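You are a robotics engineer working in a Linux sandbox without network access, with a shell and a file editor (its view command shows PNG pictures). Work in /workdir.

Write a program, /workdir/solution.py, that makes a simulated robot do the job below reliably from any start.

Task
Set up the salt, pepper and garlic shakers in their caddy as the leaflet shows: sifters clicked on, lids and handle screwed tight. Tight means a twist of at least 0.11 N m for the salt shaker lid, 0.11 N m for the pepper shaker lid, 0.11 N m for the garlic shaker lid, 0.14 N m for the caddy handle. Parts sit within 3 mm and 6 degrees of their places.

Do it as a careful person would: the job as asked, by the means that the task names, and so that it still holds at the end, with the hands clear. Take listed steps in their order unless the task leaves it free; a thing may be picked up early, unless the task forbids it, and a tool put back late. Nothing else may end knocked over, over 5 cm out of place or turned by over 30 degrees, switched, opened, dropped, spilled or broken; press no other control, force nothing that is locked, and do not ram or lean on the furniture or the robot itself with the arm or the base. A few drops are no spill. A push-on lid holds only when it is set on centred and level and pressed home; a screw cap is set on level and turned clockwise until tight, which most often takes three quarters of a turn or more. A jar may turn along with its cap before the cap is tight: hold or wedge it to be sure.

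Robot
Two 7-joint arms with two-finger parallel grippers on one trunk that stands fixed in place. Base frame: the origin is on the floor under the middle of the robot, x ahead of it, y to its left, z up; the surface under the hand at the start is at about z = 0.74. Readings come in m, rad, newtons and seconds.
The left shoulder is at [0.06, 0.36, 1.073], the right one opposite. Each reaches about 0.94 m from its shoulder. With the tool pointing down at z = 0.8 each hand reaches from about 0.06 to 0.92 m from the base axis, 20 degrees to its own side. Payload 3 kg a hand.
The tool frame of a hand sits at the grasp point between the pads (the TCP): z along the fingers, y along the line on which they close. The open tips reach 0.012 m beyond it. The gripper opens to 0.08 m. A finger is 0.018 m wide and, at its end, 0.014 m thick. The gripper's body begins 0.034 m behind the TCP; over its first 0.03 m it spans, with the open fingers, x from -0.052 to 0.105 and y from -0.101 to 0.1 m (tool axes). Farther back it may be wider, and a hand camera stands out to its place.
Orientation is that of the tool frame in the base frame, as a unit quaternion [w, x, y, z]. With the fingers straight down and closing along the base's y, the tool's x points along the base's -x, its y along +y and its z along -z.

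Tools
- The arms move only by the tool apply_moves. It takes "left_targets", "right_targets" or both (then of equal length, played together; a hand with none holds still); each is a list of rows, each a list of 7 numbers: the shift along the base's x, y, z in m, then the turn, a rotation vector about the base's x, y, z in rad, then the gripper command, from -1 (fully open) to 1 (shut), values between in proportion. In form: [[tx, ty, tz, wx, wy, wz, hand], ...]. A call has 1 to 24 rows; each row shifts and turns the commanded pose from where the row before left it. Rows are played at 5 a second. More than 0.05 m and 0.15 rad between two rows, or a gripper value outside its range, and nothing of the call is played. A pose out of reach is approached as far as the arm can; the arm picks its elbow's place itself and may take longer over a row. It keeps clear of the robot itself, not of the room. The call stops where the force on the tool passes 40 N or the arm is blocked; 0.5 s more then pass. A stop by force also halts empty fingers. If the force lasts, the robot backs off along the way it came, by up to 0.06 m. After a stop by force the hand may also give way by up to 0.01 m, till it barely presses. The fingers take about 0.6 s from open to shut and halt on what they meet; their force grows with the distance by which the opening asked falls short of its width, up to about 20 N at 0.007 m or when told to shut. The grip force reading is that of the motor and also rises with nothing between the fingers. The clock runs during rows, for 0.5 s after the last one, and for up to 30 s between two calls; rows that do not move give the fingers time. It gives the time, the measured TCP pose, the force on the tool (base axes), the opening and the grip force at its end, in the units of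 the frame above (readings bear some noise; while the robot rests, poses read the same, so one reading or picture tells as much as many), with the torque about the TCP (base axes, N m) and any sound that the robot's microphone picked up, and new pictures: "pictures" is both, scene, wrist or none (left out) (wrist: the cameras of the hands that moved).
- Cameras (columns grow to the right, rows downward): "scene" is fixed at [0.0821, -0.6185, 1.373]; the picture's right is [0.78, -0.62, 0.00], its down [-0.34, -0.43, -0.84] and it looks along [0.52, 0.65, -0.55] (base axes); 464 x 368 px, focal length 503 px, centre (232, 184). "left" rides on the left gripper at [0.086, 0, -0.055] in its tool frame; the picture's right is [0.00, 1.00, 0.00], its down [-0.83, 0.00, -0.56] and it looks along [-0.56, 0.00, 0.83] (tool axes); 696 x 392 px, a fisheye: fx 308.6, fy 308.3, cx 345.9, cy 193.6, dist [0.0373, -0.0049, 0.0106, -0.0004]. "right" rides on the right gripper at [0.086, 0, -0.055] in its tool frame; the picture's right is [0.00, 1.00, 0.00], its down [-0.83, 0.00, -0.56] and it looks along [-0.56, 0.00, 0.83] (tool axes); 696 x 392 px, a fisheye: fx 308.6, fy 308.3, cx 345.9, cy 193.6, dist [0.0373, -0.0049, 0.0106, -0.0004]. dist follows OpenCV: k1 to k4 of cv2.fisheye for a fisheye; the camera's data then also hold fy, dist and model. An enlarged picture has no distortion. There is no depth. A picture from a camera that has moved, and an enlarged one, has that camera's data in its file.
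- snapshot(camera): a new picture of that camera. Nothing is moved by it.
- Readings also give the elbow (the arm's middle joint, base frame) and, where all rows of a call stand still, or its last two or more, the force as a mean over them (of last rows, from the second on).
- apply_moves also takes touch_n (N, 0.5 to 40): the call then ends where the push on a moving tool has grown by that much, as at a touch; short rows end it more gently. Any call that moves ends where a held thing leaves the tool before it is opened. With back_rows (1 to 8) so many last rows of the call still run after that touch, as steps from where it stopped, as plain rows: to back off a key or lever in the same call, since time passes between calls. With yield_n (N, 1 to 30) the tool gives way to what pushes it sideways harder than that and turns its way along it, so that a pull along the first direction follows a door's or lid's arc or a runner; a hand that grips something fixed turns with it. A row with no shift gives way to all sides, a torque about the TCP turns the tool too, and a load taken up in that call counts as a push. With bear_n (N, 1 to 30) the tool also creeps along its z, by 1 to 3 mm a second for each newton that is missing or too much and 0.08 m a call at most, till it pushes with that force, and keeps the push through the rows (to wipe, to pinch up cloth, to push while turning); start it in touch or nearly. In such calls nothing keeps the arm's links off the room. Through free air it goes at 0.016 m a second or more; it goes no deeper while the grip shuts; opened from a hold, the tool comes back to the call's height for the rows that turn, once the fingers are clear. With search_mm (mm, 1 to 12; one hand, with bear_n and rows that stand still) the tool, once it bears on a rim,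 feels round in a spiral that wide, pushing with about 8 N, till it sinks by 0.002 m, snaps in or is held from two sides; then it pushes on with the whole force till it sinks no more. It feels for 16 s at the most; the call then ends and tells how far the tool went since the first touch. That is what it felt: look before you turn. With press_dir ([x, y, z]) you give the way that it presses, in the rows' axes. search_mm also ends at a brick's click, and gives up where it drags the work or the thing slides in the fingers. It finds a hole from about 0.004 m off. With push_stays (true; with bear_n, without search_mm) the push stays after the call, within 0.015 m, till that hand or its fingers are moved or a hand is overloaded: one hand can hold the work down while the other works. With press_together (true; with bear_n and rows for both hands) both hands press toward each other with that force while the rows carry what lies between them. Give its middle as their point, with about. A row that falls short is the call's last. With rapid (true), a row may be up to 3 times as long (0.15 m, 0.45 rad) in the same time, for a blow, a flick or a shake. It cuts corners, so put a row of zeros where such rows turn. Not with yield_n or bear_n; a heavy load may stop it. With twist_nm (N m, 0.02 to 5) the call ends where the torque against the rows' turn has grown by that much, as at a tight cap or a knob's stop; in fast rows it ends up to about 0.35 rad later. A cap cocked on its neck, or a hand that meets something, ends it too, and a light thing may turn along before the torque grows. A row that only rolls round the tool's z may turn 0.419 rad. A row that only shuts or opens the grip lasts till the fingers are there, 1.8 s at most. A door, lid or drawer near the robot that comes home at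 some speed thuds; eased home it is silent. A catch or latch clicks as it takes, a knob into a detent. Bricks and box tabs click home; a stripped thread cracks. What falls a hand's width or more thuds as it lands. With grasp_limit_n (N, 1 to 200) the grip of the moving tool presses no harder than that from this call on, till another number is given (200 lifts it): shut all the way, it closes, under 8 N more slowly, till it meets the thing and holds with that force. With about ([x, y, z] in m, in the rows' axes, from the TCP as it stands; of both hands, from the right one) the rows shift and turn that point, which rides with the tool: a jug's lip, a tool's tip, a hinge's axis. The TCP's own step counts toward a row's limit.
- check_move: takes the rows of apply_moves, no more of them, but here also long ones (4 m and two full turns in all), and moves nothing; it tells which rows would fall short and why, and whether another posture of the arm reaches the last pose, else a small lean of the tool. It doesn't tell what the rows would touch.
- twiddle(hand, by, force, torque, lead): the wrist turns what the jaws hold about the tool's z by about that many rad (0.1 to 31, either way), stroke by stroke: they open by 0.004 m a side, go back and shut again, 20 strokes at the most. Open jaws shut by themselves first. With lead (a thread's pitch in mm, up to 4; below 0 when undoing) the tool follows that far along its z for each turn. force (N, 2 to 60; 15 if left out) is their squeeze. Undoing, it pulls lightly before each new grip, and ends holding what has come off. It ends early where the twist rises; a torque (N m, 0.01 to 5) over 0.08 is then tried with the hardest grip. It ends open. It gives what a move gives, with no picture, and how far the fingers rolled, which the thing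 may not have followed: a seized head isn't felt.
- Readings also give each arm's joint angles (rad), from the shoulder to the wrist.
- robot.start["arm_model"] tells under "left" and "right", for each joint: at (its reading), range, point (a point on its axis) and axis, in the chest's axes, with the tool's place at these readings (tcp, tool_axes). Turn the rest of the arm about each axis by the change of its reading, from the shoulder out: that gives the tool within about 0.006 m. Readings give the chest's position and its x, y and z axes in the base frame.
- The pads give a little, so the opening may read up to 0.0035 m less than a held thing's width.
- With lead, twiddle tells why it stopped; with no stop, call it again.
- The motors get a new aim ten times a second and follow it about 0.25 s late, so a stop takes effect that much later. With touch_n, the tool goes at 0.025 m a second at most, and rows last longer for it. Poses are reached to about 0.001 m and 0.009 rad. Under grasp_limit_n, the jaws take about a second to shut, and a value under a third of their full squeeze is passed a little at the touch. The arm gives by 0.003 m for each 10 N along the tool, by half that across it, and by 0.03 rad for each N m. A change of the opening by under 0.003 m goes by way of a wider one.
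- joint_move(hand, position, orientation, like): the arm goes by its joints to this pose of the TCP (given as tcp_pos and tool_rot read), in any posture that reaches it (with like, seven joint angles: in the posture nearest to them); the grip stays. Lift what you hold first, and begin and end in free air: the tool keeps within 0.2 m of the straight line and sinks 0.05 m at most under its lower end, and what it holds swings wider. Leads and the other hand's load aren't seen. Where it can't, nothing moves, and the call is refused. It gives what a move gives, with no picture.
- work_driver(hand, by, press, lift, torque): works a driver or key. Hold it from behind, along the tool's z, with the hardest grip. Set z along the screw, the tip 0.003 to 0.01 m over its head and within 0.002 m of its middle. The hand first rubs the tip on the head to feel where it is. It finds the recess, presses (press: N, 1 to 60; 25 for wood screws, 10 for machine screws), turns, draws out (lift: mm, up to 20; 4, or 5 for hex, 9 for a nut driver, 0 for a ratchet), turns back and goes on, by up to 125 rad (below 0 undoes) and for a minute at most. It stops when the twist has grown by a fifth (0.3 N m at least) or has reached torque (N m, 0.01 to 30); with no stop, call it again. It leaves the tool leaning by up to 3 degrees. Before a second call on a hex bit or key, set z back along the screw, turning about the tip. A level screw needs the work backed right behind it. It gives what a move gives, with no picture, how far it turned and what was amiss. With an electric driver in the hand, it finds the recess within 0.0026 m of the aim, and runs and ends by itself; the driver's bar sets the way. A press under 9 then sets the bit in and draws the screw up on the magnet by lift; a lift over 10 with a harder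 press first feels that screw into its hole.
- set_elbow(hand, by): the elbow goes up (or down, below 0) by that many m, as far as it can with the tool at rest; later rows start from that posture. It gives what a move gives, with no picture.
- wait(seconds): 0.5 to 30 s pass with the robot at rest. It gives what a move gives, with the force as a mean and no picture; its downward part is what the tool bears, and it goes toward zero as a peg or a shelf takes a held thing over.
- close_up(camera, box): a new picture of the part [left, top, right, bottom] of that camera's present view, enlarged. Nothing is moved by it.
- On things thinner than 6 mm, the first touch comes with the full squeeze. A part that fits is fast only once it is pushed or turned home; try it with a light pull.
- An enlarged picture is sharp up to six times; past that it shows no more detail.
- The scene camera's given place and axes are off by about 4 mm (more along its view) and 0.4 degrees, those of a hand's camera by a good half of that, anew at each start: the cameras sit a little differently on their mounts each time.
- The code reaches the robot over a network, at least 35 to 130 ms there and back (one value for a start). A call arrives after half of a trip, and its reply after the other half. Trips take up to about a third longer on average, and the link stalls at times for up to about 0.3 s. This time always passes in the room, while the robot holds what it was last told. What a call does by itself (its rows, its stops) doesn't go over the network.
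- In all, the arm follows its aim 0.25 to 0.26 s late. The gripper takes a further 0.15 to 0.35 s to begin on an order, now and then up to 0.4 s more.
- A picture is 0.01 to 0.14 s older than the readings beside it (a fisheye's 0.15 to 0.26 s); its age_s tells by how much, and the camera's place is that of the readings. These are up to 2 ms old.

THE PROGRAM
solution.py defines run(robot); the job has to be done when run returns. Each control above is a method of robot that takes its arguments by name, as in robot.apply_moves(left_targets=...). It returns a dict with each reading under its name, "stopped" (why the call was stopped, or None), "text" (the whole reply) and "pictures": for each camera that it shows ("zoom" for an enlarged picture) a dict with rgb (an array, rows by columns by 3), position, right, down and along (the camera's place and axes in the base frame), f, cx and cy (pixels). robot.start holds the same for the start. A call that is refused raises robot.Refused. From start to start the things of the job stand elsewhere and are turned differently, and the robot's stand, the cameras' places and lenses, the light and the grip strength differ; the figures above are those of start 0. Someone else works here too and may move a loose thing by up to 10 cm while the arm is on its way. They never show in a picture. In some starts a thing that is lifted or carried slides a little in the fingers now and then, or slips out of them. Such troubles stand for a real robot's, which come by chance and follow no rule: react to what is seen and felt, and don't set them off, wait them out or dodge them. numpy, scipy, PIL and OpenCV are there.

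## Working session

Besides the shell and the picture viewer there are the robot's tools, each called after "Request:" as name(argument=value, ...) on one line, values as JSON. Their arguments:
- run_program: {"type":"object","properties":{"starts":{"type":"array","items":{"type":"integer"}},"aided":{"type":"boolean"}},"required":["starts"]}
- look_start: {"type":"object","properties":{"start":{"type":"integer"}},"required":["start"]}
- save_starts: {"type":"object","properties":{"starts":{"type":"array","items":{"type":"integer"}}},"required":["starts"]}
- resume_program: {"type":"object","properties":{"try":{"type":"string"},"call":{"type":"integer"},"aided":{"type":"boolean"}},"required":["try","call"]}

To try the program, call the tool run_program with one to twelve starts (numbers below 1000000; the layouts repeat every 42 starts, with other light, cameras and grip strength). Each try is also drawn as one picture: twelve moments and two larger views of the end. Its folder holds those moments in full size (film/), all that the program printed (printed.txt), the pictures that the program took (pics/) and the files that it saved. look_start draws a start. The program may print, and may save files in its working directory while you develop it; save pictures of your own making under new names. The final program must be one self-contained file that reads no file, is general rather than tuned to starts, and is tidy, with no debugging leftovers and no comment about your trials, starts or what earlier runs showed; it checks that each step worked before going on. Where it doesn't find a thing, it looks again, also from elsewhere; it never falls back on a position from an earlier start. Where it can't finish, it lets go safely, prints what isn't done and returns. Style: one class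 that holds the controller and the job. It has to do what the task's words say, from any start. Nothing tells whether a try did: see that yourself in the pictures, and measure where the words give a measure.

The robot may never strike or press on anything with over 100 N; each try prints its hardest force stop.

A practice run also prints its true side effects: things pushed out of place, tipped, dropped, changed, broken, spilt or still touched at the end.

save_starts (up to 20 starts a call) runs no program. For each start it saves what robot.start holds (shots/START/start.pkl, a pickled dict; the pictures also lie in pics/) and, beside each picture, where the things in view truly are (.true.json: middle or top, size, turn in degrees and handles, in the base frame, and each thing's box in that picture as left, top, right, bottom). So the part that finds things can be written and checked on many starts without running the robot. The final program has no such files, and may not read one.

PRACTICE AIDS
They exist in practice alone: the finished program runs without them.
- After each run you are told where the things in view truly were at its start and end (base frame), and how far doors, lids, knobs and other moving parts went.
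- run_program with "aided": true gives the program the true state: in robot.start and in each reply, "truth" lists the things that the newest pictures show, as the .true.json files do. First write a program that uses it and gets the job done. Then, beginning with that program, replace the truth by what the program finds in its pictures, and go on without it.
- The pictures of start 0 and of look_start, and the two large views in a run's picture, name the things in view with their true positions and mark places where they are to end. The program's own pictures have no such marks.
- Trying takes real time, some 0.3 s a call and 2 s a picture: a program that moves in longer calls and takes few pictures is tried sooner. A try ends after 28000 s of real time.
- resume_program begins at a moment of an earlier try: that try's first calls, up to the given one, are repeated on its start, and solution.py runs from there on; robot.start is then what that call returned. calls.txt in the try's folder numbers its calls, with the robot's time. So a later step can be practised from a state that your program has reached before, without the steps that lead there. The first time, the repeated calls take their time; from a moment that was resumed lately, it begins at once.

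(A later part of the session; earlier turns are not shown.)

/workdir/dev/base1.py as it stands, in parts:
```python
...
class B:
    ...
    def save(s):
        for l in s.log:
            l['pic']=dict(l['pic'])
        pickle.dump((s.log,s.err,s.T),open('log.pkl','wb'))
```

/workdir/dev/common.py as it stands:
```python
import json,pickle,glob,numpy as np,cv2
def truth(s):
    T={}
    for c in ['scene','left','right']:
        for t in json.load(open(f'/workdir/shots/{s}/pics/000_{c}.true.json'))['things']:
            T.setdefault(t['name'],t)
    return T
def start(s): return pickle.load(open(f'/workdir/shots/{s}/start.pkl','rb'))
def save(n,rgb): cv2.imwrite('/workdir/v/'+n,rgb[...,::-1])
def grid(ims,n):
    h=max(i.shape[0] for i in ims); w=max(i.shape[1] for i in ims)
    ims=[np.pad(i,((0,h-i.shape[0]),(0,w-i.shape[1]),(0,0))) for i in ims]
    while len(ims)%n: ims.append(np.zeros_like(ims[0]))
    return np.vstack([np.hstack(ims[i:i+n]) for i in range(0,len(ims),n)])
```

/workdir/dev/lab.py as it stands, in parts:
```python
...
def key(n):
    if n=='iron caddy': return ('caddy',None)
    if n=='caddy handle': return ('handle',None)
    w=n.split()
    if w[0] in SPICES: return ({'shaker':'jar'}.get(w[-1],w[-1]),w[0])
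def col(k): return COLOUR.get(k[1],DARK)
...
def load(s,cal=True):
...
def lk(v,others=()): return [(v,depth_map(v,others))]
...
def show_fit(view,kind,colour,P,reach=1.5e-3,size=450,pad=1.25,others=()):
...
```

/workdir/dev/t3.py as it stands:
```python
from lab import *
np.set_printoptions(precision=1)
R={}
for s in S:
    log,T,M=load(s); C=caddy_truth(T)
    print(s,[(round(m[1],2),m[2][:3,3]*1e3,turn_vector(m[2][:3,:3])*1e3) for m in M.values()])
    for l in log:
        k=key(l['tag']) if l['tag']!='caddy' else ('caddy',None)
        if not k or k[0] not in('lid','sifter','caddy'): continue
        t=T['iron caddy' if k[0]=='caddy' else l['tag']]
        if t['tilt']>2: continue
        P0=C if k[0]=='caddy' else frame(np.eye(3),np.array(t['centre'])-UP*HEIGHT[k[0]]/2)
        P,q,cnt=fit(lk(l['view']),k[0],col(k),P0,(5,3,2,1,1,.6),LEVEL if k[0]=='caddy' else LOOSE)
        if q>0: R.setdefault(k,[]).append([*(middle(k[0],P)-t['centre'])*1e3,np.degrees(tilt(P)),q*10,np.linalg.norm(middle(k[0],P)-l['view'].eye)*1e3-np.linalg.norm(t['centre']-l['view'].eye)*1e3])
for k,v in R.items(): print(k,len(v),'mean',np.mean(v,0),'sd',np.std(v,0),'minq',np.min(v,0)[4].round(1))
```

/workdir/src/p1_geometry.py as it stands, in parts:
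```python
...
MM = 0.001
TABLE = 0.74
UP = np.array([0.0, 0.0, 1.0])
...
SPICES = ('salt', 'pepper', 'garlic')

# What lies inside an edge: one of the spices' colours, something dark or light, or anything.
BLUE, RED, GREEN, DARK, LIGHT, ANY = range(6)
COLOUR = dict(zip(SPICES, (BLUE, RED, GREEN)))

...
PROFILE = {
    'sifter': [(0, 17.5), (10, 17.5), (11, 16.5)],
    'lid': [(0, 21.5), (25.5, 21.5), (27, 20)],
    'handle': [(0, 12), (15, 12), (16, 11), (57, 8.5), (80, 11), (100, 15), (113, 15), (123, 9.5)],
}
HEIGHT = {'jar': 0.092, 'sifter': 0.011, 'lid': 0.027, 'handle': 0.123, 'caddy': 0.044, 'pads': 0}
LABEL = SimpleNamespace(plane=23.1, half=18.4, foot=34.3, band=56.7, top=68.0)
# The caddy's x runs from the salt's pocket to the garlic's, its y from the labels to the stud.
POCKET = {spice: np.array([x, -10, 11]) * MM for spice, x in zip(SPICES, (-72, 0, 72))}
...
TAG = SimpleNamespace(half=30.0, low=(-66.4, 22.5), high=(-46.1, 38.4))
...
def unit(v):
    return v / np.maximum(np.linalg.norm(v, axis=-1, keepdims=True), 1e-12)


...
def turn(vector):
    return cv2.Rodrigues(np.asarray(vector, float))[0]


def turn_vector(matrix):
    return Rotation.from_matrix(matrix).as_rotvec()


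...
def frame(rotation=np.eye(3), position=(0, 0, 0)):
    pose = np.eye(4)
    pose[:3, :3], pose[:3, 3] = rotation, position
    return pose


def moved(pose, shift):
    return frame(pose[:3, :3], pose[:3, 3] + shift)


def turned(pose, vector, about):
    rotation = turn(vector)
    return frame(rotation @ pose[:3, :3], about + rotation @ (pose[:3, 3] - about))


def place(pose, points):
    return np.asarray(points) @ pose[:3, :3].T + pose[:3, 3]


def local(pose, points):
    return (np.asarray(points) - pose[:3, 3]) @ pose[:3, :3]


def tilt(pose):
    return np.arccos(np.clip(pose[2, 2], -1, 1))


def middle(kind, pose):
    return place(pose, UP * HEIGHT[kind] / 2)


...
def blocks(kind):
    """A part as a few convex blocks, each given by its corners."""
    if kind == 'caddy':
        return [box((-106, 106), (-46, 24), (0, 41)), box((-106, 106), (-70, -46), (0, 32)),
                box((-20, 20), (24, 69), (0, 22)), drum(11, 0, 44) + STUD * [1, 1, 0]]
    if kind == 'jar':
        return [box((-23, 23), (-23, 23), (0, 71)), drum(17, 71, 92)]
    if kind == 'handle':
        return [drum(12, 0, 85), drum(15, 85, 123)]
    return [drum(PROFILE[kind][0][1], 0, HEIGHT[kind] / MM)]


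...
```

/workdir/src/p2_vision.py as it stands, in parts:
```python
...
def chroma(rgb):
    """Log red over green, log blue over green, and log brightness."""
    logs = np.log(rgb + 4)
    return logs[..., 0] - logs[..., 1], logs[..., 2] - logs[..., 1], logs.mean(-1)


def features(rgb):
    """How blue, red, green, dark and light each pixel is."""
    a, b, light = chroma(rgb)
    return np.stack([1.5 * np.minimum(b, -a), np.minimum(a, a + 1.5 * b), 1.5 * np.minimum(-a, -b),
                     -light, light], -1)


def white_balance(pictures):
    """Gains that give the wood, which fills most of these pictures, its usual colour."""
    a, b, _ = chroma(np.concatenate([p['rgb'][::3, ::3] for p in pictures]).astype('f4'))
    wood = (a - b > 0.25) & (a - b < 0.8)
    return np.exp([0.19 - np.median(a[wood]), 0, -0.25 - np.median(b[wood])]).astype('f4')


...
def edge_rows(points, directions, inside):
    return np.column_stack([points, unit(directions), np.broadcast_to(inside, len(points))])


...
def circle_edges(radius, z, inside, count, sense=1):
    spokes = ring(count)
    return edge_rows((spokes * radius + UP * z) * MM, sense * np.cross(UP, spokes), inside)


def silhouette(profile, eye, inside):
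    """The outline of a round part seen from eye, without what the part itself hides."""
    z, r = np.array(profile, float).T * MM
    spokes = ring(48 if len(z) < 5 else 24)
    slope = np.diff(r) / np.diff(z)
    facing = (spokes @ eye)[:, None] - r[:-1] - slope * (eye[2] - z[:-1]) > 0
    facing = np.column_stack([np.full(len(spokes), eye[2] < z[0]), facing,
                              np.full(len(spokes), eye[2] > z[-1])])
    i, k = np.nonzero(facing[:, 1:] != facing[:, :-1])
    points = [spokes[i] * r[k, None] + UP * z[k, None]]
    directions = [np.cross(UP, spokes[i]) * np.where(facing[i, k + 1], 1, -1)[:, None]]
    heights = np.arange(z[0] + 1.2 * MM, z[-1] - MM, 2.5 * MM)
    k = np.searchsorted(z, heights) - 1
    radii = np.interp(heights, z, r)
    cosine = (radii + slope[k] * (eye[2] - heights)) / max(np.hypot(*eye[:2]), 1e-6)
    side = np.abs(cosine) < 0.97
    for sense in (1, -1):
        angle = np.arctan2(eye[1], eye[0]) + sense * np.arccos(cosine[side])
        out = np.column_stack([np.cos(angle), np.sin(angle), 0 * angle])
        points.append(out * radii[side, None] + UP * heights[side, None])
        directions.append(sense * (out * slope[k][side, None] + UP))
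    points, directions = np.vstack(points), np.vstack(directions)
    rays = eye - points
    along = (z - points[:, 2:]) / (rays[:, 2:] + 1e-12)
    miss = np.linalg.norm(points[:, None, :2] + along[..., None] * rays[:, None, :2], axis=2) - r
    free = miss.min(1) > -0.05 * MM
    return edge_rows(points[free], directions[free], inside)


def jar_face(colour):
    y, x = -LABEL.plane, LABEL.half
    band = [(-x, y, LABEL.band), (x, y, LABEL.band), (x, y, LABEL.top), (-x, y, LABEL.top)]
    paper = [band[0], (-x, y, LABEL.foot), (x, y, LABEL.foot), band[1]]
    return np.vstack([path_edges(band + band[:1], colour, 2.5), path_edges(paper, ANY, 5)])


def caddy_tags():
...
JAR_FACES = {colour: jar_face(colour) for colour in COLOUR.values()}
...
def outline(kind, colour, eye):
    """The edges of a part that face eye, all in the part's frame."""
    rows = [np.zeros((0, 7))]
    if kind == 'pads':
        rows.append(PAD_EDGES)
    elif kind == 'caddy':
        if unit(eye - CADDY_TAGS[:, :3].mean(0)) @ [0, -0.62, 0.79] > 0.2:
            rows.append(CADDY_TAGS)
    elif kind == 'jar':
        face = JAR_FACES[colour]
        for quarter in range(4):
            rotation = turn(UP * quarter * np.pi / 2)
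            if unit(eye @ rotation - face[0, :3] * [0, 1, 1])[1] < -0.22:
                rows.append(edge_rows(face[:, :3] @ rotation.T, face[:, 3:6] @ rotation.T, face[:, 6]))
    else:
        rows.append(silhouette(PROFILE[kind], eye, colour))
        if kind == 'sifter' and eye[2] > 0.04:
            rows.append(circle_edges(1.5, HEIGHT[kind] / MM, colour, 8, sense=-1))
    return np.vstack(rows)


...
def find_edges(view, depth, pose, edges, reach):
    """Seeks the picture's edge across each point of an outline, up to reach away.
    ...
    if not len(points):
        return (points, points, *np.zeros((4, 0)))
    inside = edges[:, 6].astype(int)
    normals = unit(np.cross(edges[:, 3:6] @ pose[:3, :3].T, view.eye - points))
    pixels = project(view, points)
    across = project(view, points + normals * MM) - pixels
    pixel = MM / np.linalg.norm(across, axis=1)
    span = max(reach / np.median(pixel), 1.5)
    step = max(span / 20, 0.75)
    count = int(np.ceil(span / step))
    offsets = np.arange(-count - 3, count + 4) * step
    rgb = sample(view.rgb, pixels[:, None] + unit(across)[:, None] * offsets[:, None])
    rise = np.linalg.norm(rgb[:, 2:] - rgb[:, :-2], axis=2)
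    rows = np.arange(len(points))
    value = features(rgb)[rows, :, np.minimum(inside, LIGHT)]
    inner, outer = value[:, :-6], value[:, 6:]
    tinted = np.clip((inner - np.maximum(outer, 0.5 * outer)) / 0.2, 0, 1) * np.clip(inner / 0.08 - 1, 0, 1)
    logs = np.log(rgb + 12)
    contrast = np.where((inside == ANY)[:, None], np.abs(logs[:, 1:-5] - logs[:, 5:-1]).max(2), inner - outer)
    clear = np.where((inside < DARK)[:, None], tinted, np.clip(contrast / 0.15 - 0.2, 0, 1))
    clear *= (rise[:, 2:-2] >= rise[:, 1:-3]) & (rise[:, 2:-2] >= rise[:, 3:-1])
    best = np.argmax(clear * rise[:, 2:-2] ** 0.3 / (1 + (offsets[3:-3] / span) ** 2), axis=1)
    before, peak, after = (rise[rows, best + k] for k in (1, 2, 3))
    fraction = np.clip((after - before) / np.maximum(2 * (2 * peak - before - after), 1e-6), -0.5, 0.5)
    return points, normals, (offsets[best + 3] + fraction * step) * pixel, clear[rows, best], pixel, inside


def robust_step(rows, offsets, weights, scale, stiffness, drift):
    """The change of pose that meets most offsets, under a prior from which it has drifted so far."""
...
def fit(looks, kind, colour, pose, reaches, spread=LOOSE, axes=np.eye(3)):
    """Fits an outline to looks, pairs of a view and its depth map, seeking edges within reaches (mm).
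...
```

View /workdir/v/a.png

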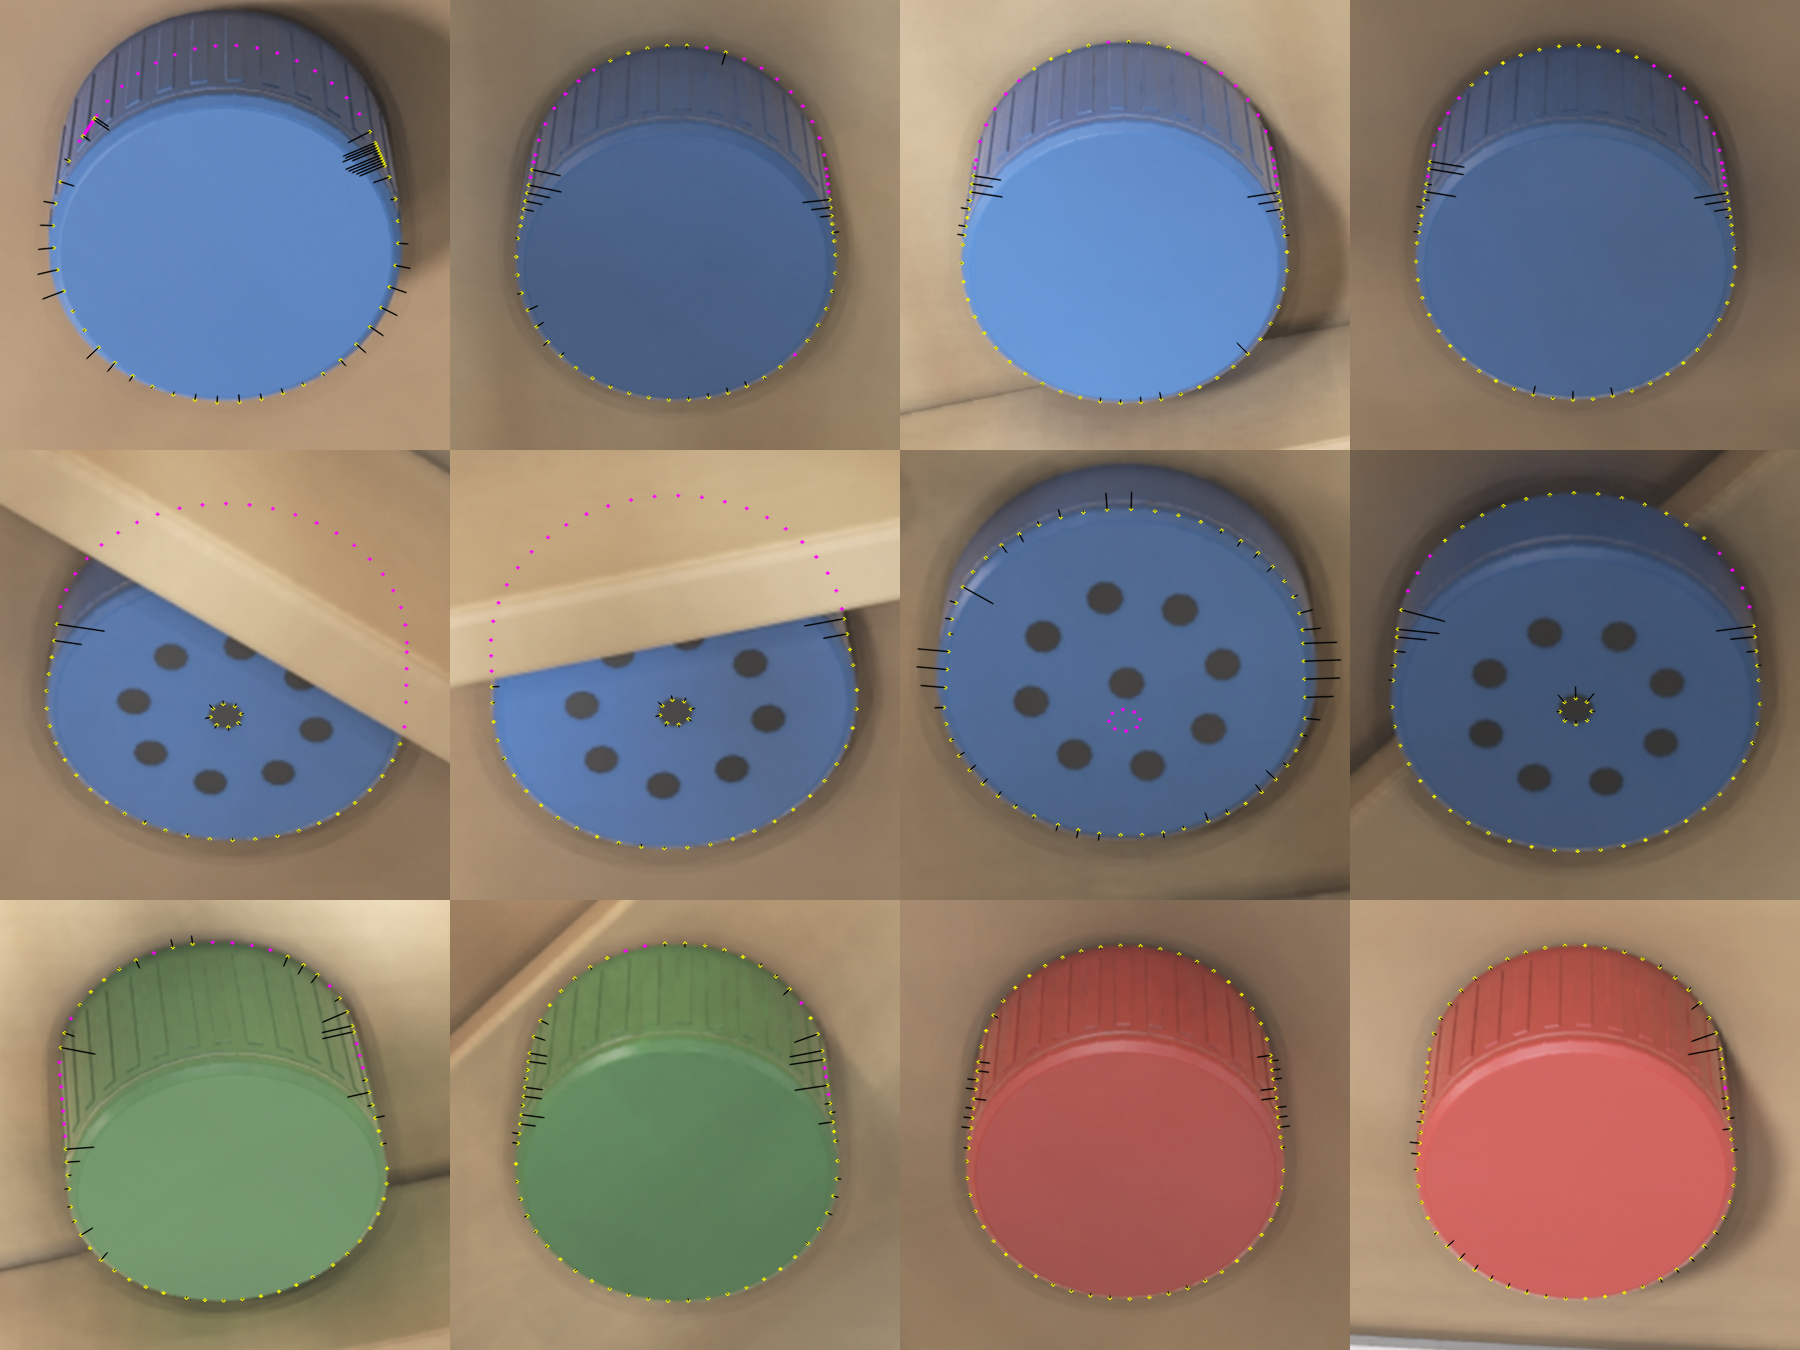

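```bash
cd /workdir/src; python3 - <<'E'
s=open('p1_geometry.py').read()
s=s.replace('''# What lies inside an edge: one of the spices' colours, something dark or light, or anything.
BLUE, RED, GREEN, DARK, LIGHT, ANY = range(6)
''','''# What lies inside an edge: a spice's colour in print, that colour in glossy plastic (add GLOSSY),
# something dark, or anything at all.
BLUE, RED, GREEN, GLOSSY, DARK, ANY = 0, 1, 2, 3, 6, 7
WOOD = (0.19, -0.25)
''')
open('p1_geometry.py','w').write(s)
s=open('p2_vision.py').read()
a=s.index('def features'); b=s.index('def white_balance')
s=s[:a]+'''def tints(rgb):
    """How blue, red and green each pixel is, from 0 to 1."""
    a, b, _ = chroma(rgb)
    pure = np.stack([1.5 * np.minimum(b, -a), np.minimum(a, a + 1.5 * b), 1.5 * np.minimum(-a, -b)], -1)
    return np.clip((pure - 0.05) / 0.4, 0, 1)


def features(rgb):
    """For each kind of edge but the last, a value that falls across it from the inside out."""
    a, b, light = chroma(rgb)
    off_wood = (np.stack([a, b], -1) - WOOD) @ [[-0.7, 0.7, -0.85], [0.7, 0.7, -0.5]]
    pure = tints(rgb)
    return np.concatenate([pure, 0.7 * np.clip(off_wood / 0.25, 0, 1) + 0.45 * pure, -2 * light[..., None]], -1)


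'''+s[b:]
s=s.replace("np.exp([0.19 - np.median(a[wood]), 0, -0.25 - np.median(b[wood])])","np.exp([WOOD[0] - np.median(a[wood]), 0, WOOD[1] - np.median(b[wood])])")
a=s.index('    rise = np.linalg.norm'); b=s.index('    before, peak, after')
s=s[:a]+'''    rise = np.linalg.norm(rgb[:, 2:] - rgb[:, :-2], axis=2)
    rows = np.arange(len(points))
    value, logs = features(rgb)[rows, :, np.minimum(inside, DARK)], np.log(rgb + 12)
    fall = np.where((inside == ANY)[:, None], 3 * np.abs(logs[:, 1:-5] - logs[:, 5:-1]).max(2),
                    value[:, :-6] - value[:, 6:])
    fall = np.clip(fall, 0, 1) * ((rise[:, 2:-2] >= rise[:, 1:-3]) & (rise[:, 2:-2] >= rise[:, 3:-1]))
    best = np.argmax(fall * rise[:, 2:-2] ** 0.2 / (1 + (offsets[3:-3] / span) ** 2), axis=1)
    clear = np.clip(fall[rows, best] / 0.2 - 0.4, 0, 1)
'''+s[b:]
s=s.replace("* pixel, clear[rows, best], pixel, inside","* pixel, clear, pixel, inside")
s=s.replace("rows.append(silhouette(PROFILE[kind], eye, colour))","rows.append(silhouette(PROFILE[kind], eye, ANY if kind == 'handle' else colour + GLOSSY))")
s=s.replace("circle_edges(1.5,","circle_edges(1.7,")
s=s.replace("step = max(span / 20, 0.75)","step = max(span / 24, 0.75, 0.12 * MM / np.median(pixel))")
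open('p2_vision.py','w').write(s)
E
cd ../dev; python3 t3.py | tail -7; cat > t11.py <<'E'
from lab import *
R=[]; H=[]
for s in S:
    log,T,M=load(s)
    for l in log:
        k=key(l['tag'])
        if not k or k[0] not in('jar','handle'): continue
        t=T[l['tag']]
        if t['tilt']>2: continue
        P0=frame(turn(UP*np.radians(t['yaw'])),np.array(t['centre'])-UP*HEIGHT[k[0]]/2)
        P,q,cnt=fit(lk(l['view']),k[0],col(k),P0,(4,3,2,1,1,.6))
        (R if k[0]=='jar' else H).append((k,q,show_fit(l['view'],k[0],col(k),P,pad=1.1),[*(middle(k[0],P)-t['centre'])*1e3,np.degrees(tilt(P)),np.degrees(turn_vector(P[:3,:3]@P0[:3,:3].T))[2],q]))
np.set_printoptions(precision=2)
for X in (R,H): A=np.array([r[3] for r in X]); print(len(A),np.median(A,0),A.std(0))
R.sort(key=lambda x:x[1]); H.sort(key=lambda x:x[1])
save('a.png',grid([R[i][2] for i in (0,1,2,5,10,15,-5,-1)]+[H[i][2] for i in (0,4,8,-1)],4))
E
python3 t11.py
```

```text
('caddy', None) 88 mean [ 0.1 -0.2 -1.3  0.   9.8  1.2] sd [0.8 0.9 0.5 0.  0.5 0.6] minq 7.4
('lid', 'garlic') 24 mean [-0.2  0.2  0.   3.4  9.5 -0.1] sd [0.7 0.6 0.9 2.2 0.4 1.1] minq 8.4
('sifter', 'pepper') 20 mean [ 1.1  0.3 -1.7  0.5  9.8  2.1] sd [0.6 0.8 0.4 0.2 0.2 0.5] minq 9.3
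('sifter', 'garlic') 24 mean [ 0.8  0.3 -1.7  0.5  9.8  1.9] sd [0.5 0.5 0.6 0.2 0.2 0.6] minq 9.1
('lid', 'salt') 22 mean [ 0.1  0.2 -0.1  2.5  8.9  0.2] sd [0.8 0.5 1.1 2.  0.6 1.4] minq 7.5
('lid', 'pepper') 20 mean [-0.1  0.3 -0.1  3.5  9.2  0.1] sd [1.  0.4 1.1 2.1 0.5 1.3] minq 7.8
('sifter', 'salt') 20 mean [ 0.7  0.2 -1.6  0.6  9.4  1.8] sd [0.6 0.7 0.5 0.3 1.1 0.5] minq 6.1
42 [ 1.65  0.15 -6.01  0.23  0.02  1.  ] [0.84 0.87 1.2  0.66 0.47 0.07]
18 [0.57 0.44 0.43 1.9  0.   0.56] [1.24 0.54 1.68 0.58 0.   0.06]
```

View /workdir/v/a.png

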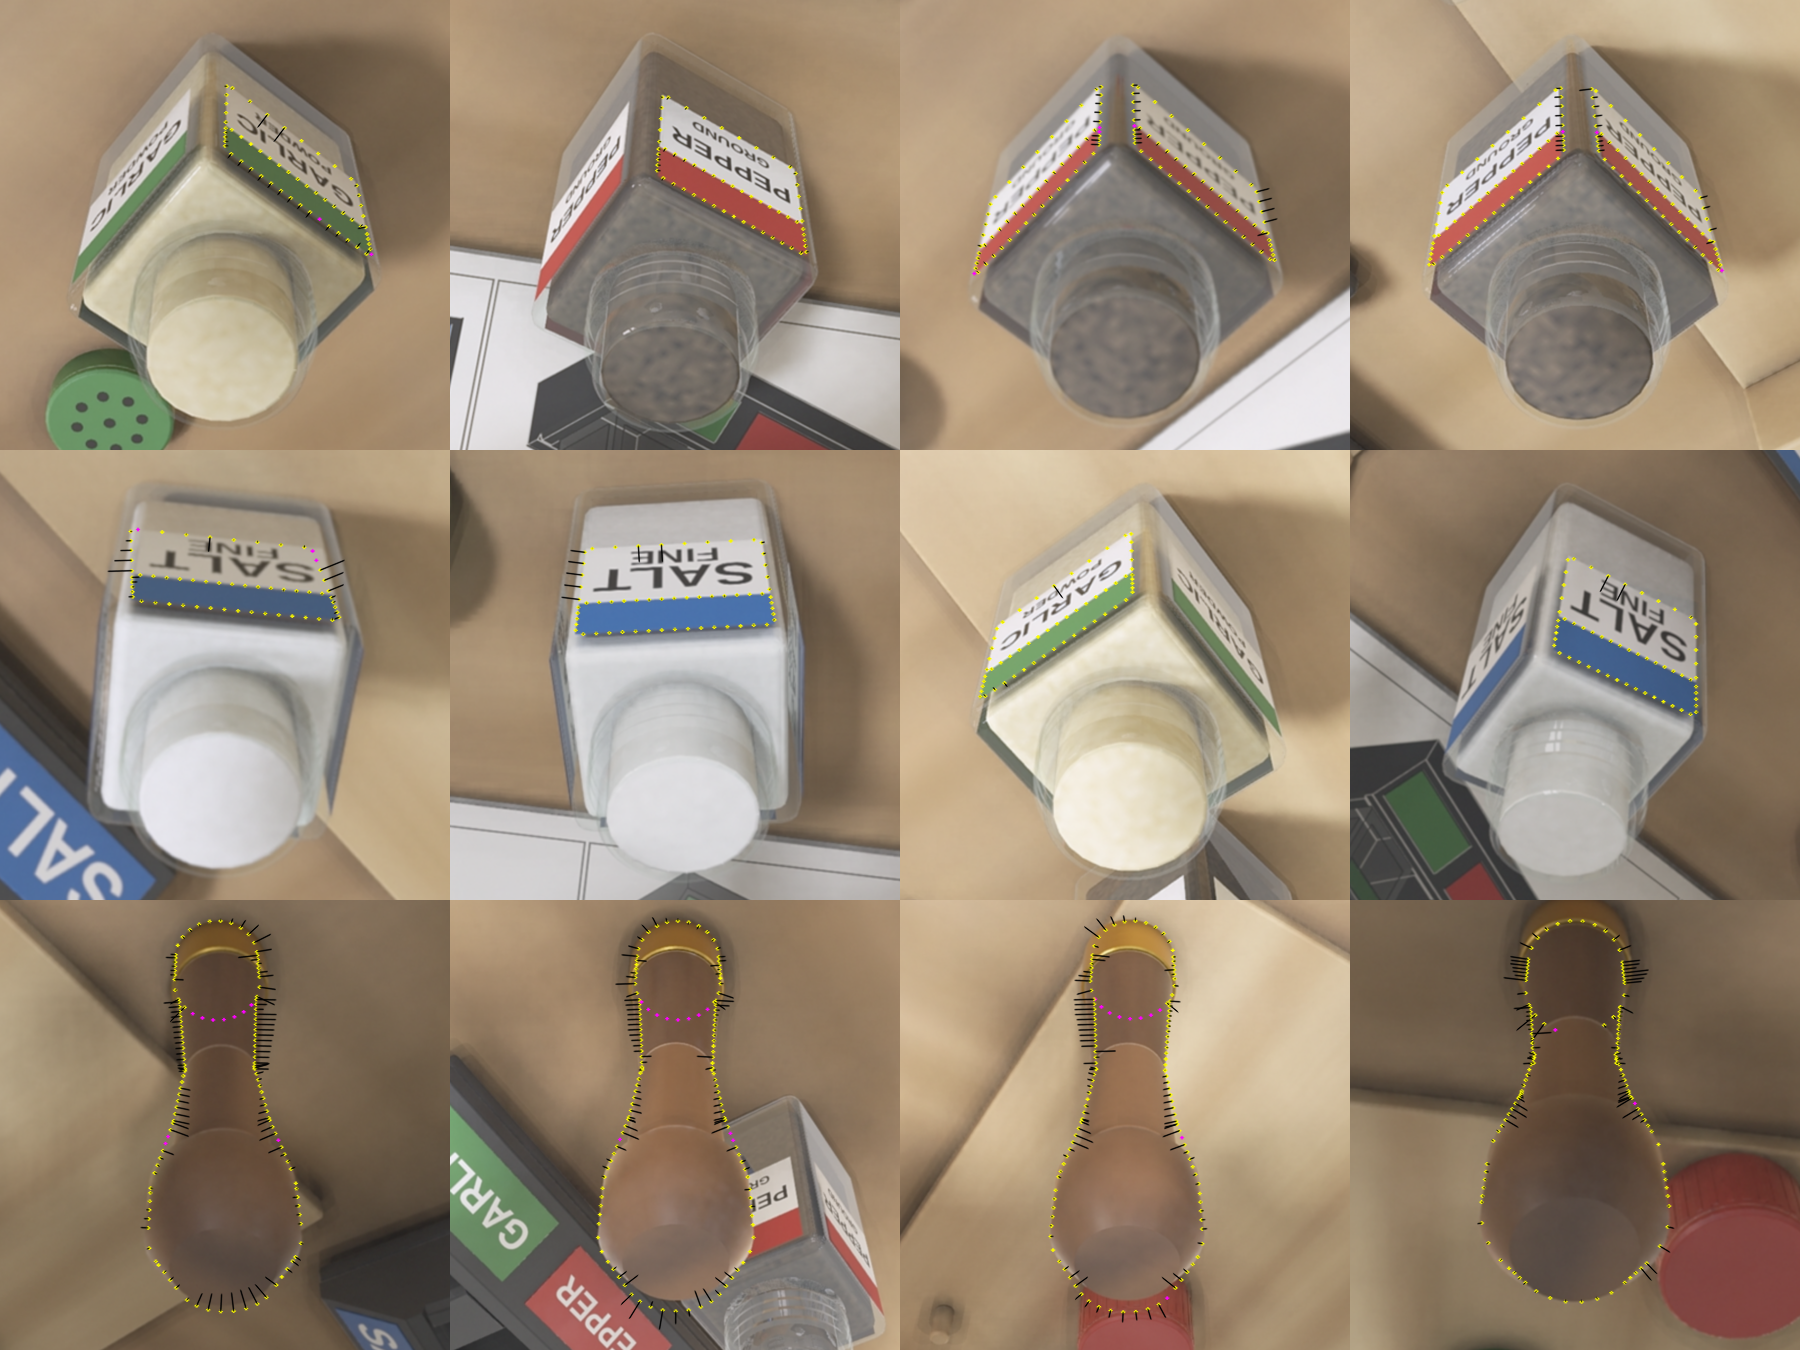

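```bash
cd /workdir/src; python3 - <<'E'
s=open('p2_vision.py').read()
s=s.replace('''    along = (z - points[:, 2:]) / (rays[:, 2:] + 1e-12)
    miss = np.linalg.norm(points[:, None, :2] + along[..., None] * rays[:, None, :2], axis=2) - r
''','''    along = (np.r_[z, heights] - points[:, 2:]) / (rays[:, 2:] + 1e-12)
    miss = np.linalg.norm(points[:, None, :2] + along[..., None] * rays[:, None, :2], axis=2) - np.r_[r, radii]
''')
open('p2_vision.py','w').write(s)
E
cd ../dev; cat > t12.py <<'E'
from lab import *
ims=[]
for s in (10,25,41):
    log,T,M=load(s)
    for l in log:
        if l['tag']=='caddy handle': ims.append(np.clip(255*(l['pic']['rgb']/255)**.8,0,255).astype('u1')[::1,::1]); print(s,T[l['tag']])
save('a.png',grid([cv2.resize(i,(600,600),interpolation=cv2.INTER_AREA) for i in ims],3))
E
python3 t12.py
```

```text
10 {'name': 'caddy handle', 'centre': [0.642, -0.372, 0.754], 'size': [0.03, 0.03, 0.123], 'yaw': -179.0, 'tilt': 89, 'foot_top_z': [0.738, 0.77]}
10 {'name': 'caddy handle', 'centre': [0.642, -0.372, 0.754], 'size': [0.03, 0.03, 0.123], 'yaw': -179.0, 'tilt': 89, 'foot_top_z': [0.738, 0.77]}
25 {'name': 'caddy handle', 'centre': [0.456, -0.19, 0.754], 'size': [0.03, 0.03, 0.123], 'yaw': -95.0, 'tilt': 89, 'foot_top_z': [0.733, 0.776]}
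25 {'name': 'caddy handle', 'centre': [0.456, -0.19, 0.754], 'size': [0.03, 0.03, 0.123], 'yaw': -95.0, 'tilt': 89, 'foot_top_z': [0.733, 0.776]}
41 {'name': 'caddy handle', 'centre': [0.637, -0.415, 0.754], 'size': [0.03, 0.03, 0.123], 'yaw': -176.0, 'tilt': 89, 'foot_top_z': [0.733, 0.775]}
41 {'name': 'caddy handle', 'centre': [0.637, -0.415, 0.754], 'size': [0.03, 0.03, 0.123], 'yaw': -176.0, 'tilt': 89, 'foot_top_z': [0.733, 0.775]}
```

View /workdir/v/a.png

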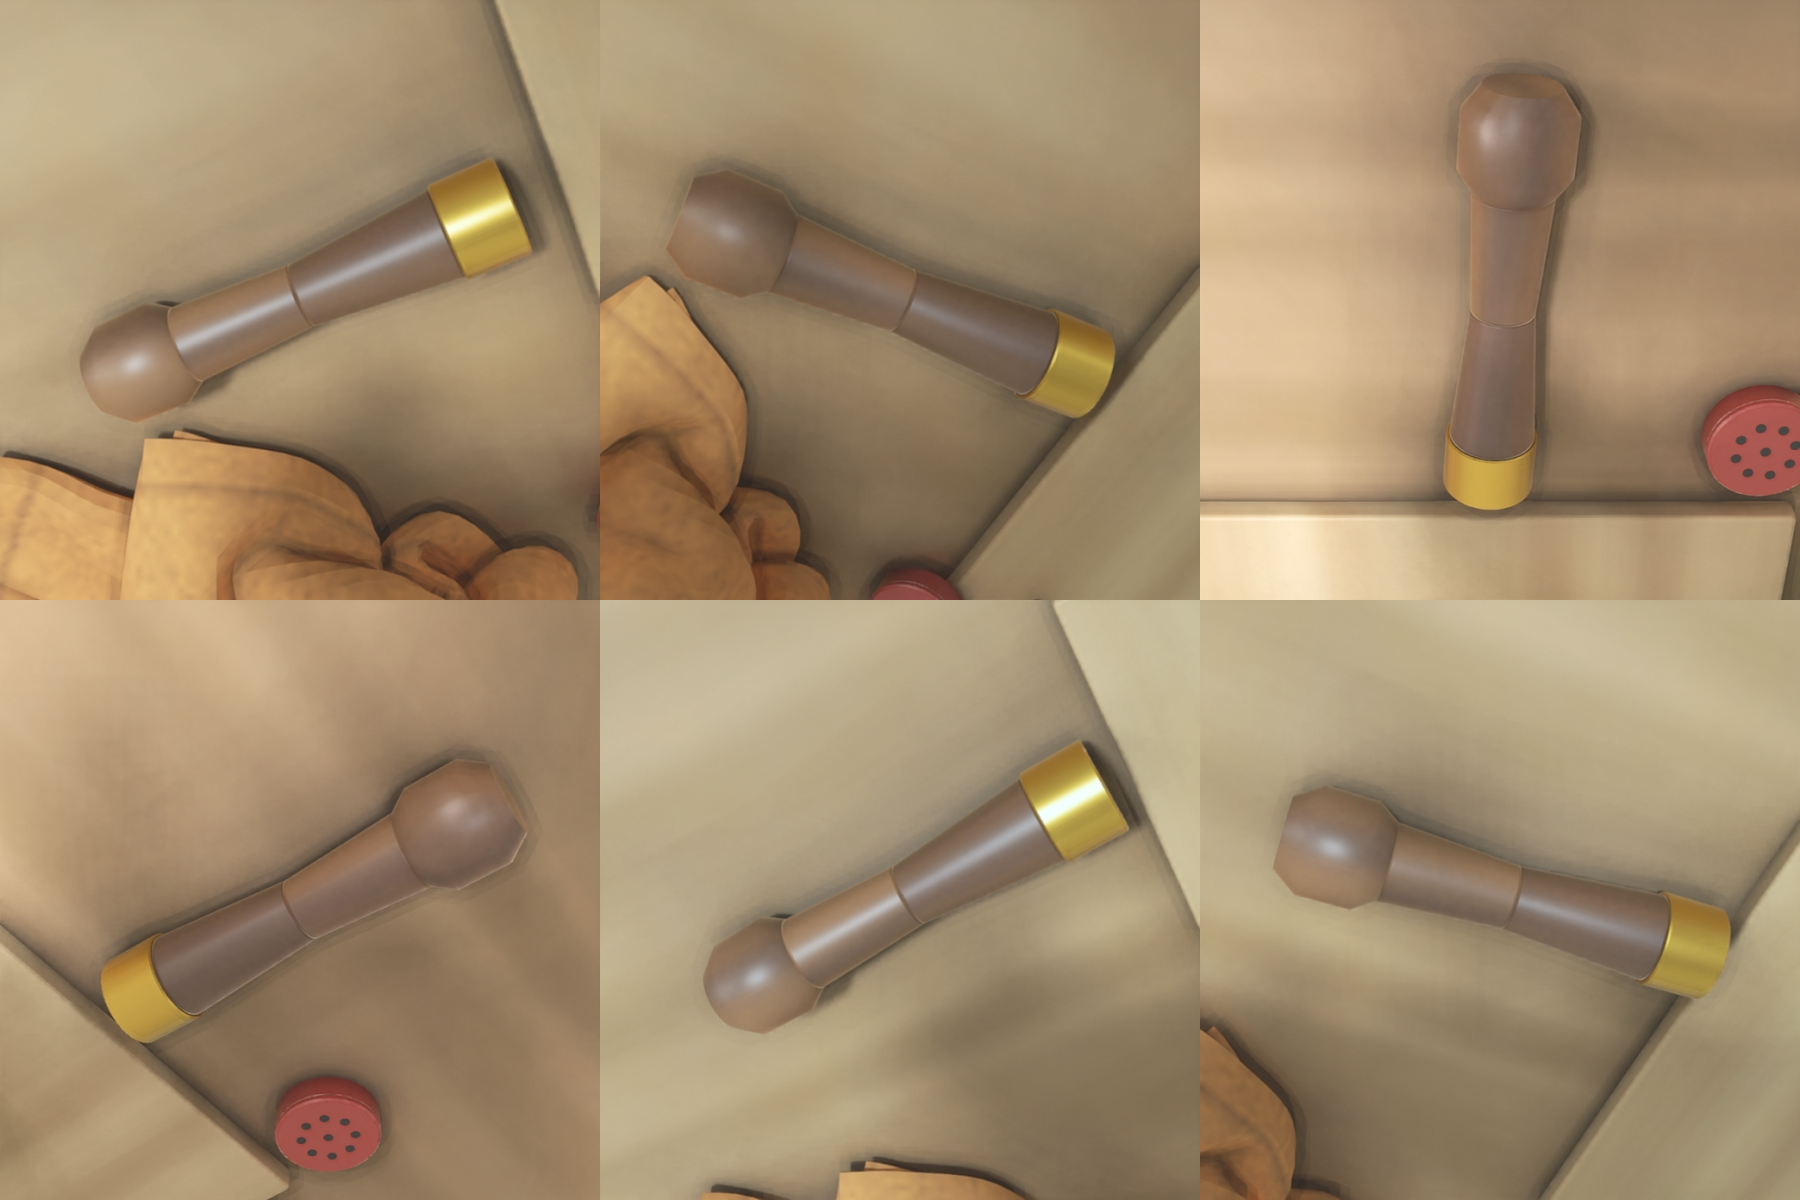

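```bash
cd /workdir/src; python3 - <<'E'
s=open('p1_geometry.py').read()
s=s.replace("[(0, 12), (15, 12), (16, 11), (57, 8.5), (80, 11), (100, 15), (113, 15), (123, 9.5)]","[(0, 13), (20, 13), (20.5, 12), (62, 9), (95, 10.5), (102, 15), (115, 15), (123, 9.5)]")
s=s.replace("LABEL = SimpleNamespace(plane=23.1, half=18.4, foot=34.3, band=56.7, top=68.0)","LABEL = SimpleNamespace(plane=23.1, half=18.4, foot=30.0, band=52.5, top=63.8)\nFILLING = SimpleNamespace(radius=12.3, z=88)")
open('p1_geometry.py','w').write(s)
s=open('p2_vision.py').read()
s=s.replace('''            if unit(eye @ rotation - face[0, :3] * [0, 1, 1])[1] < -0.22:
                rows.append(edge_rows(face[:, :3] @ rotation.T, face[:, 3:6] @ rotation.T, face[:, 6]))
''','''            if unit(eye @ rotation - face[0, :3] * [0, 1, 1])[1] < -0.15:
                rows.append(edge_rows(face[:, :3] @ rotation.T, face[:, 3:6] @ rotation.T, face[:, 6]))
        if unit(eye - UP * HEIGHT[kind])[2] > 0.4:
            rows.append(circle_edges(FILLING.radius, FILLING.z, ANY, 24))
''')
s=s.replace('''        if kind == 'sifter' and''','''        if kind == 'handle':
            collar = circle_edges(*PROFILE[kind][2][::-1], ANY, 32)
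            rows.append(collar[unit(collar[:, :2]) @ unit(eye - UP * collar[0, 2])[:2] > 0.2])
        if kind == 'sifter' and''')
open('p2_vision.py','w').write(s)
E
cd ../dev; cat > refine.py <<'E'
from lab import *
import lab
from scipy.spatial import cKDTree
def refine(kind,items,get,put,sig,reaches=(3,2,1.5,1,1,.7,.7,.5,.5)):
    # items: (look, colour, pose0, spread, axes)
    x=np.array(get(),float); x0=x.copy(); P=[it[2].copy() for it in items]; D=np.zeros((len(P),6)); n=len(x)
    for reach in reaches:
        H=np.diag(np.array(sig,float)**-2.); g=-H@(x-x0); back=[]; mets=[]
        for i,(look,c,_,spread,axes) in enumerate(items):
            v,dm=look[0]; put(x); eye=local(P[i],v.eye); e=outline(kind,c,eye)
            pts,N,o,cl,px,ins=find_edges(v,dm,P[i],e,reach*MM)
            if len(o)<10: back.append(None); continue
            J=np.zeros((len(o),n))
            for j in range(n):
                y=x.copy(); y[j]+=0.02; put(y); q=place(P[i],outline(kind,c,eye)[:,:3]); d,k=cKDTree(q).query(pts)
                J[:,j]=((q[k]-pts)*N).sum(1)/0.02*(d<0.3*MM)
            A=np.hstack([N,np.cross(pts-middle(kind,P[i]),N)]); B=np.kron(np.eye(2),axes); K=B@np.diag(np.array(spread)**-2.)@B.T
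            sc=np.maximum(reach*MM/2.5,px); st=robust_step(A,o,cl/sc**2,sc,K,D[i]); w=cl/sc**2/(1+((o-A@st)/sc)**2)**2
            Hi=np.linalg.inv((A.T*w)@A+K); C=(A.T*w)@J; b=(A.T*w)@o-K@D[i]
            H+=(J.T*w)@J-C.T@Hi@C; g+=(J.T*w)@o-C.T@Hi@b; back.append((Hi,C,b)); mets.append(np.median(abs(o-A@st)[cl>.5]))
        dx=np.linalg.solve(H,g); x+=dx
        for i,bk in enumerate(back):
            if bk: st=bk[0]@(bk[2]-bk[1]@dx); P[i]=moved(turned(P[i],st[3:],middle(kind,P[i])),st[:3]); D[i]+=st
    put(x); print(kind,len(items),'x',x.round(2).tolist(),'sd',np.sqrt(np.diag(np.linalg.inv(H))).round(2),'mad mm %.3f'%(np.median(mets)*1e3),'drift',(D.mean(0)*1e3).round(2),(D.std(0)*1e3).round(2))
    return P
def prof(kind,mask):
    base=np.array(PROFILE[kind],float); mask=np.array(mask,bool)
    def put(x): base[mask]=x; PROFILE[kind]=base.tolist()
    return (lambda:base[mask].copy()),put
def putjar(x):
    LABEL.plane,LABEL.half,LABEL.foot,LABEL.band,LABEL.top,FILLING.radius,FILLING.z=x
    for c in COLOUR.values(): JAR_FACES[c]=jar_face(c)
getjar=lambda:[LABEL.plane,LABEL.half,LABEL.foot,LABEL.band,LABEL.top,FILLING.radius,FILLING.z]
def puttag(x):
    TAG.half=x[0]; TAG.low=x[1:3]; TAG.high=x[3:5]
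    for sp,sg in zip(SPICES,(-1,0,1)): POCKET[sp][0]=sg*x[5]*MM
    lab.CADDY_TAGS=caddy_tags()
gettag=lambda:[TAG.half,*TAG.low,*TAG.high,POCKET['garlic'][0]/MM]
def refine_all(I):
    out={}
    out['caddy']=refine('caddy',I['caddy'],gettag,puttag,[1]*6)
    out['jar']=refine('jar',I['jar'],getjar,putjar,[1,1,3,3,3,1,3])
    out['sifter']=refine('sifter',I['sifter'],*prof('sifter',[[0,1],[1,1],[0,1]]),[.5,1,.5,1])
    out['lid']=refine('lid',I['lid'],*prof('lid',[[0,1],[1,1],[0,1]]),[.5,1,.5,1])
    out['handle']=refine('handle',I['handle'],*prof('handle',[[0,1],[1,1],[0,1]]+[[1,1]]*4+[[0,1]]),[1,.2,1,1,2,1,2,1,2,1,2,1,1])
    for k in PROFILE: print(k,np.round(PROFILE[k],2).tolist())
    return out
if __name__=='__main__':
    I={k:[] for k in ('caddy','jar','lid','sifter','handle')}; E=np.eye(3)
    for s in S:
        log,T,M=load(s)
        for l in log:
            n='iron caddy' if l['tag']=='caddy' else l['tag']; k=key(n)
            if not k: continue
            t=T[n]; look=lk(l['view']); c=np.array(t['centre'])
            if t['tilt']<1:
                P0=frame(turn(UP*np.radians(t['yaw'])),[*c[:2],TABLE if c[2]-HEIGHT[k[0]]/2<0.745 else TABLE+0.009])
                I[k[0]].append((look,col(k),P0,(.001,.001,.0003,.002,.002,.01),E))
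            elif k[0]=='handle':
                best=max((fit(look,'handle',DARK,frame(R,c-R[:,2]*.0615),(6,4,3,2,1,1),(.003,.003,.001,.1,.1,.1)) for R in (turn(UP*a)@turn([0,1.55,0]) for a in np.arange(0,6.28,.15))),key=lambda r:r[2])
                P0=best[0]; P0=moved(P0,c-middle('handle',P0)); print(s,best[1:],np.degrees(tilt(P0)))
                for _ in range(3): I['handle'].append((look,DARK,P0,(.001,.001,.0005,.02,.02,.02),E))
    out=refine_all(I)
    save('a.png',grid([show_fit(I[k][i][0][0][0],k,I[k][i][1],out[k][i],1e-3,pad=1.1) for k,i in [('jar',0),('jar',9),('jar',20),('jar',33),('lid',3),('lid',20),('sifter',5),('caddy',3),('handle',0),('handle',5),('handle',12),('handle',-1)]],4))
E
python3 refine.py
```

```text
10 (np.float64(0.7255959551674979), np.float64(101.5834337234497)) 84.41948757244774
10 (np.float64(0.723372265589323), np.float64(100.5487449169159)) 89.32195698754077
25 (np.float64(0.8017477151325771), np.float64(112.2446801185608)) 91.81766586128965
25 (np.float64(0.7272908307503962), np.float64(100.36613464355469)) 88.15014325794708
41 (np.float64(0.7681159420289855), np.float64(106.0)) 85.31839535959404
41 (np.float64(0.6981633316698691), np.float64(97.04470310211181)) 88.37271038811086
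caddy 96 x [29.95, -65.57, 21.22, -45.16, 37.1, 71.95] sd [0.02 0.11 0.18 0.11 0.17 0.05] mad mm 0.046 drift [-0.09 -0.16 -0.    0.12 -0.47 -1.46] [0.49 0.59 0.18 0.93 0.9  4.64]
jar 42 x [23.31, 18.02, 32.3, 54.42, 65.34, 13.36, 89.59] sd [0.03 0.02 0.25 0.22 0.21 0.02 0.18] mad mm 0.029 drift [ 0.15  0.17  0.   -0.02 -0.13  0.58] [0.5  0.57 0.14 0.5  0.77 4.89]
sifter 64 x [17.27, 9.82, 17.44, 16.27] sd [0.01 0.03 0.01 0.07] mad mm 0.055 drift [-0.34 -0.04 -0.04  0.01 -0.    0.  ] [0.51 0.56 0.15 0.17 0.22 0.  ]
lid 66 x [21.66, 24.31, 21.56, 18.78] sd [0.01 0.03 0.01 0.06] mad mm 0.065 drift [ 0.17  0.1   0.01  0.13 -0.13  0.  ] [0.5  0.49 0.21 0.25 0.15 0.  ]
handle 36 x [13.18, 19.54, 13.37, 12.35, 59.88, 8.76, 94.86, 10.79, 101.12, 14.78, 116.21, 14.79, 9.97] sd [0.02 0.13 0.02 0.02 0.19 0.01 0.13 0.02 0.1  0.02 0.06 0.02 0.04] mad mm 0.115 drift [-0.33  0.19 -0.06  2.73 -0.76  0.17] [0.55 0.59 0.49 8.08 3.51 4.29]
sifter [[0.0, 17.27], [9.82, 17.44], [11.0, 16.27]]
lid [[0.0, 21.66], [24.31, 21.56], [27.0, 18.78]]
handle [[0.0, 13.18], [19.54, 13.37], [20.5, 12.35], [59.88, 8.76], [94.86, 10.79], [101.12, 14.78], [116.21, 14.79], [123.0, 9.97]]
```

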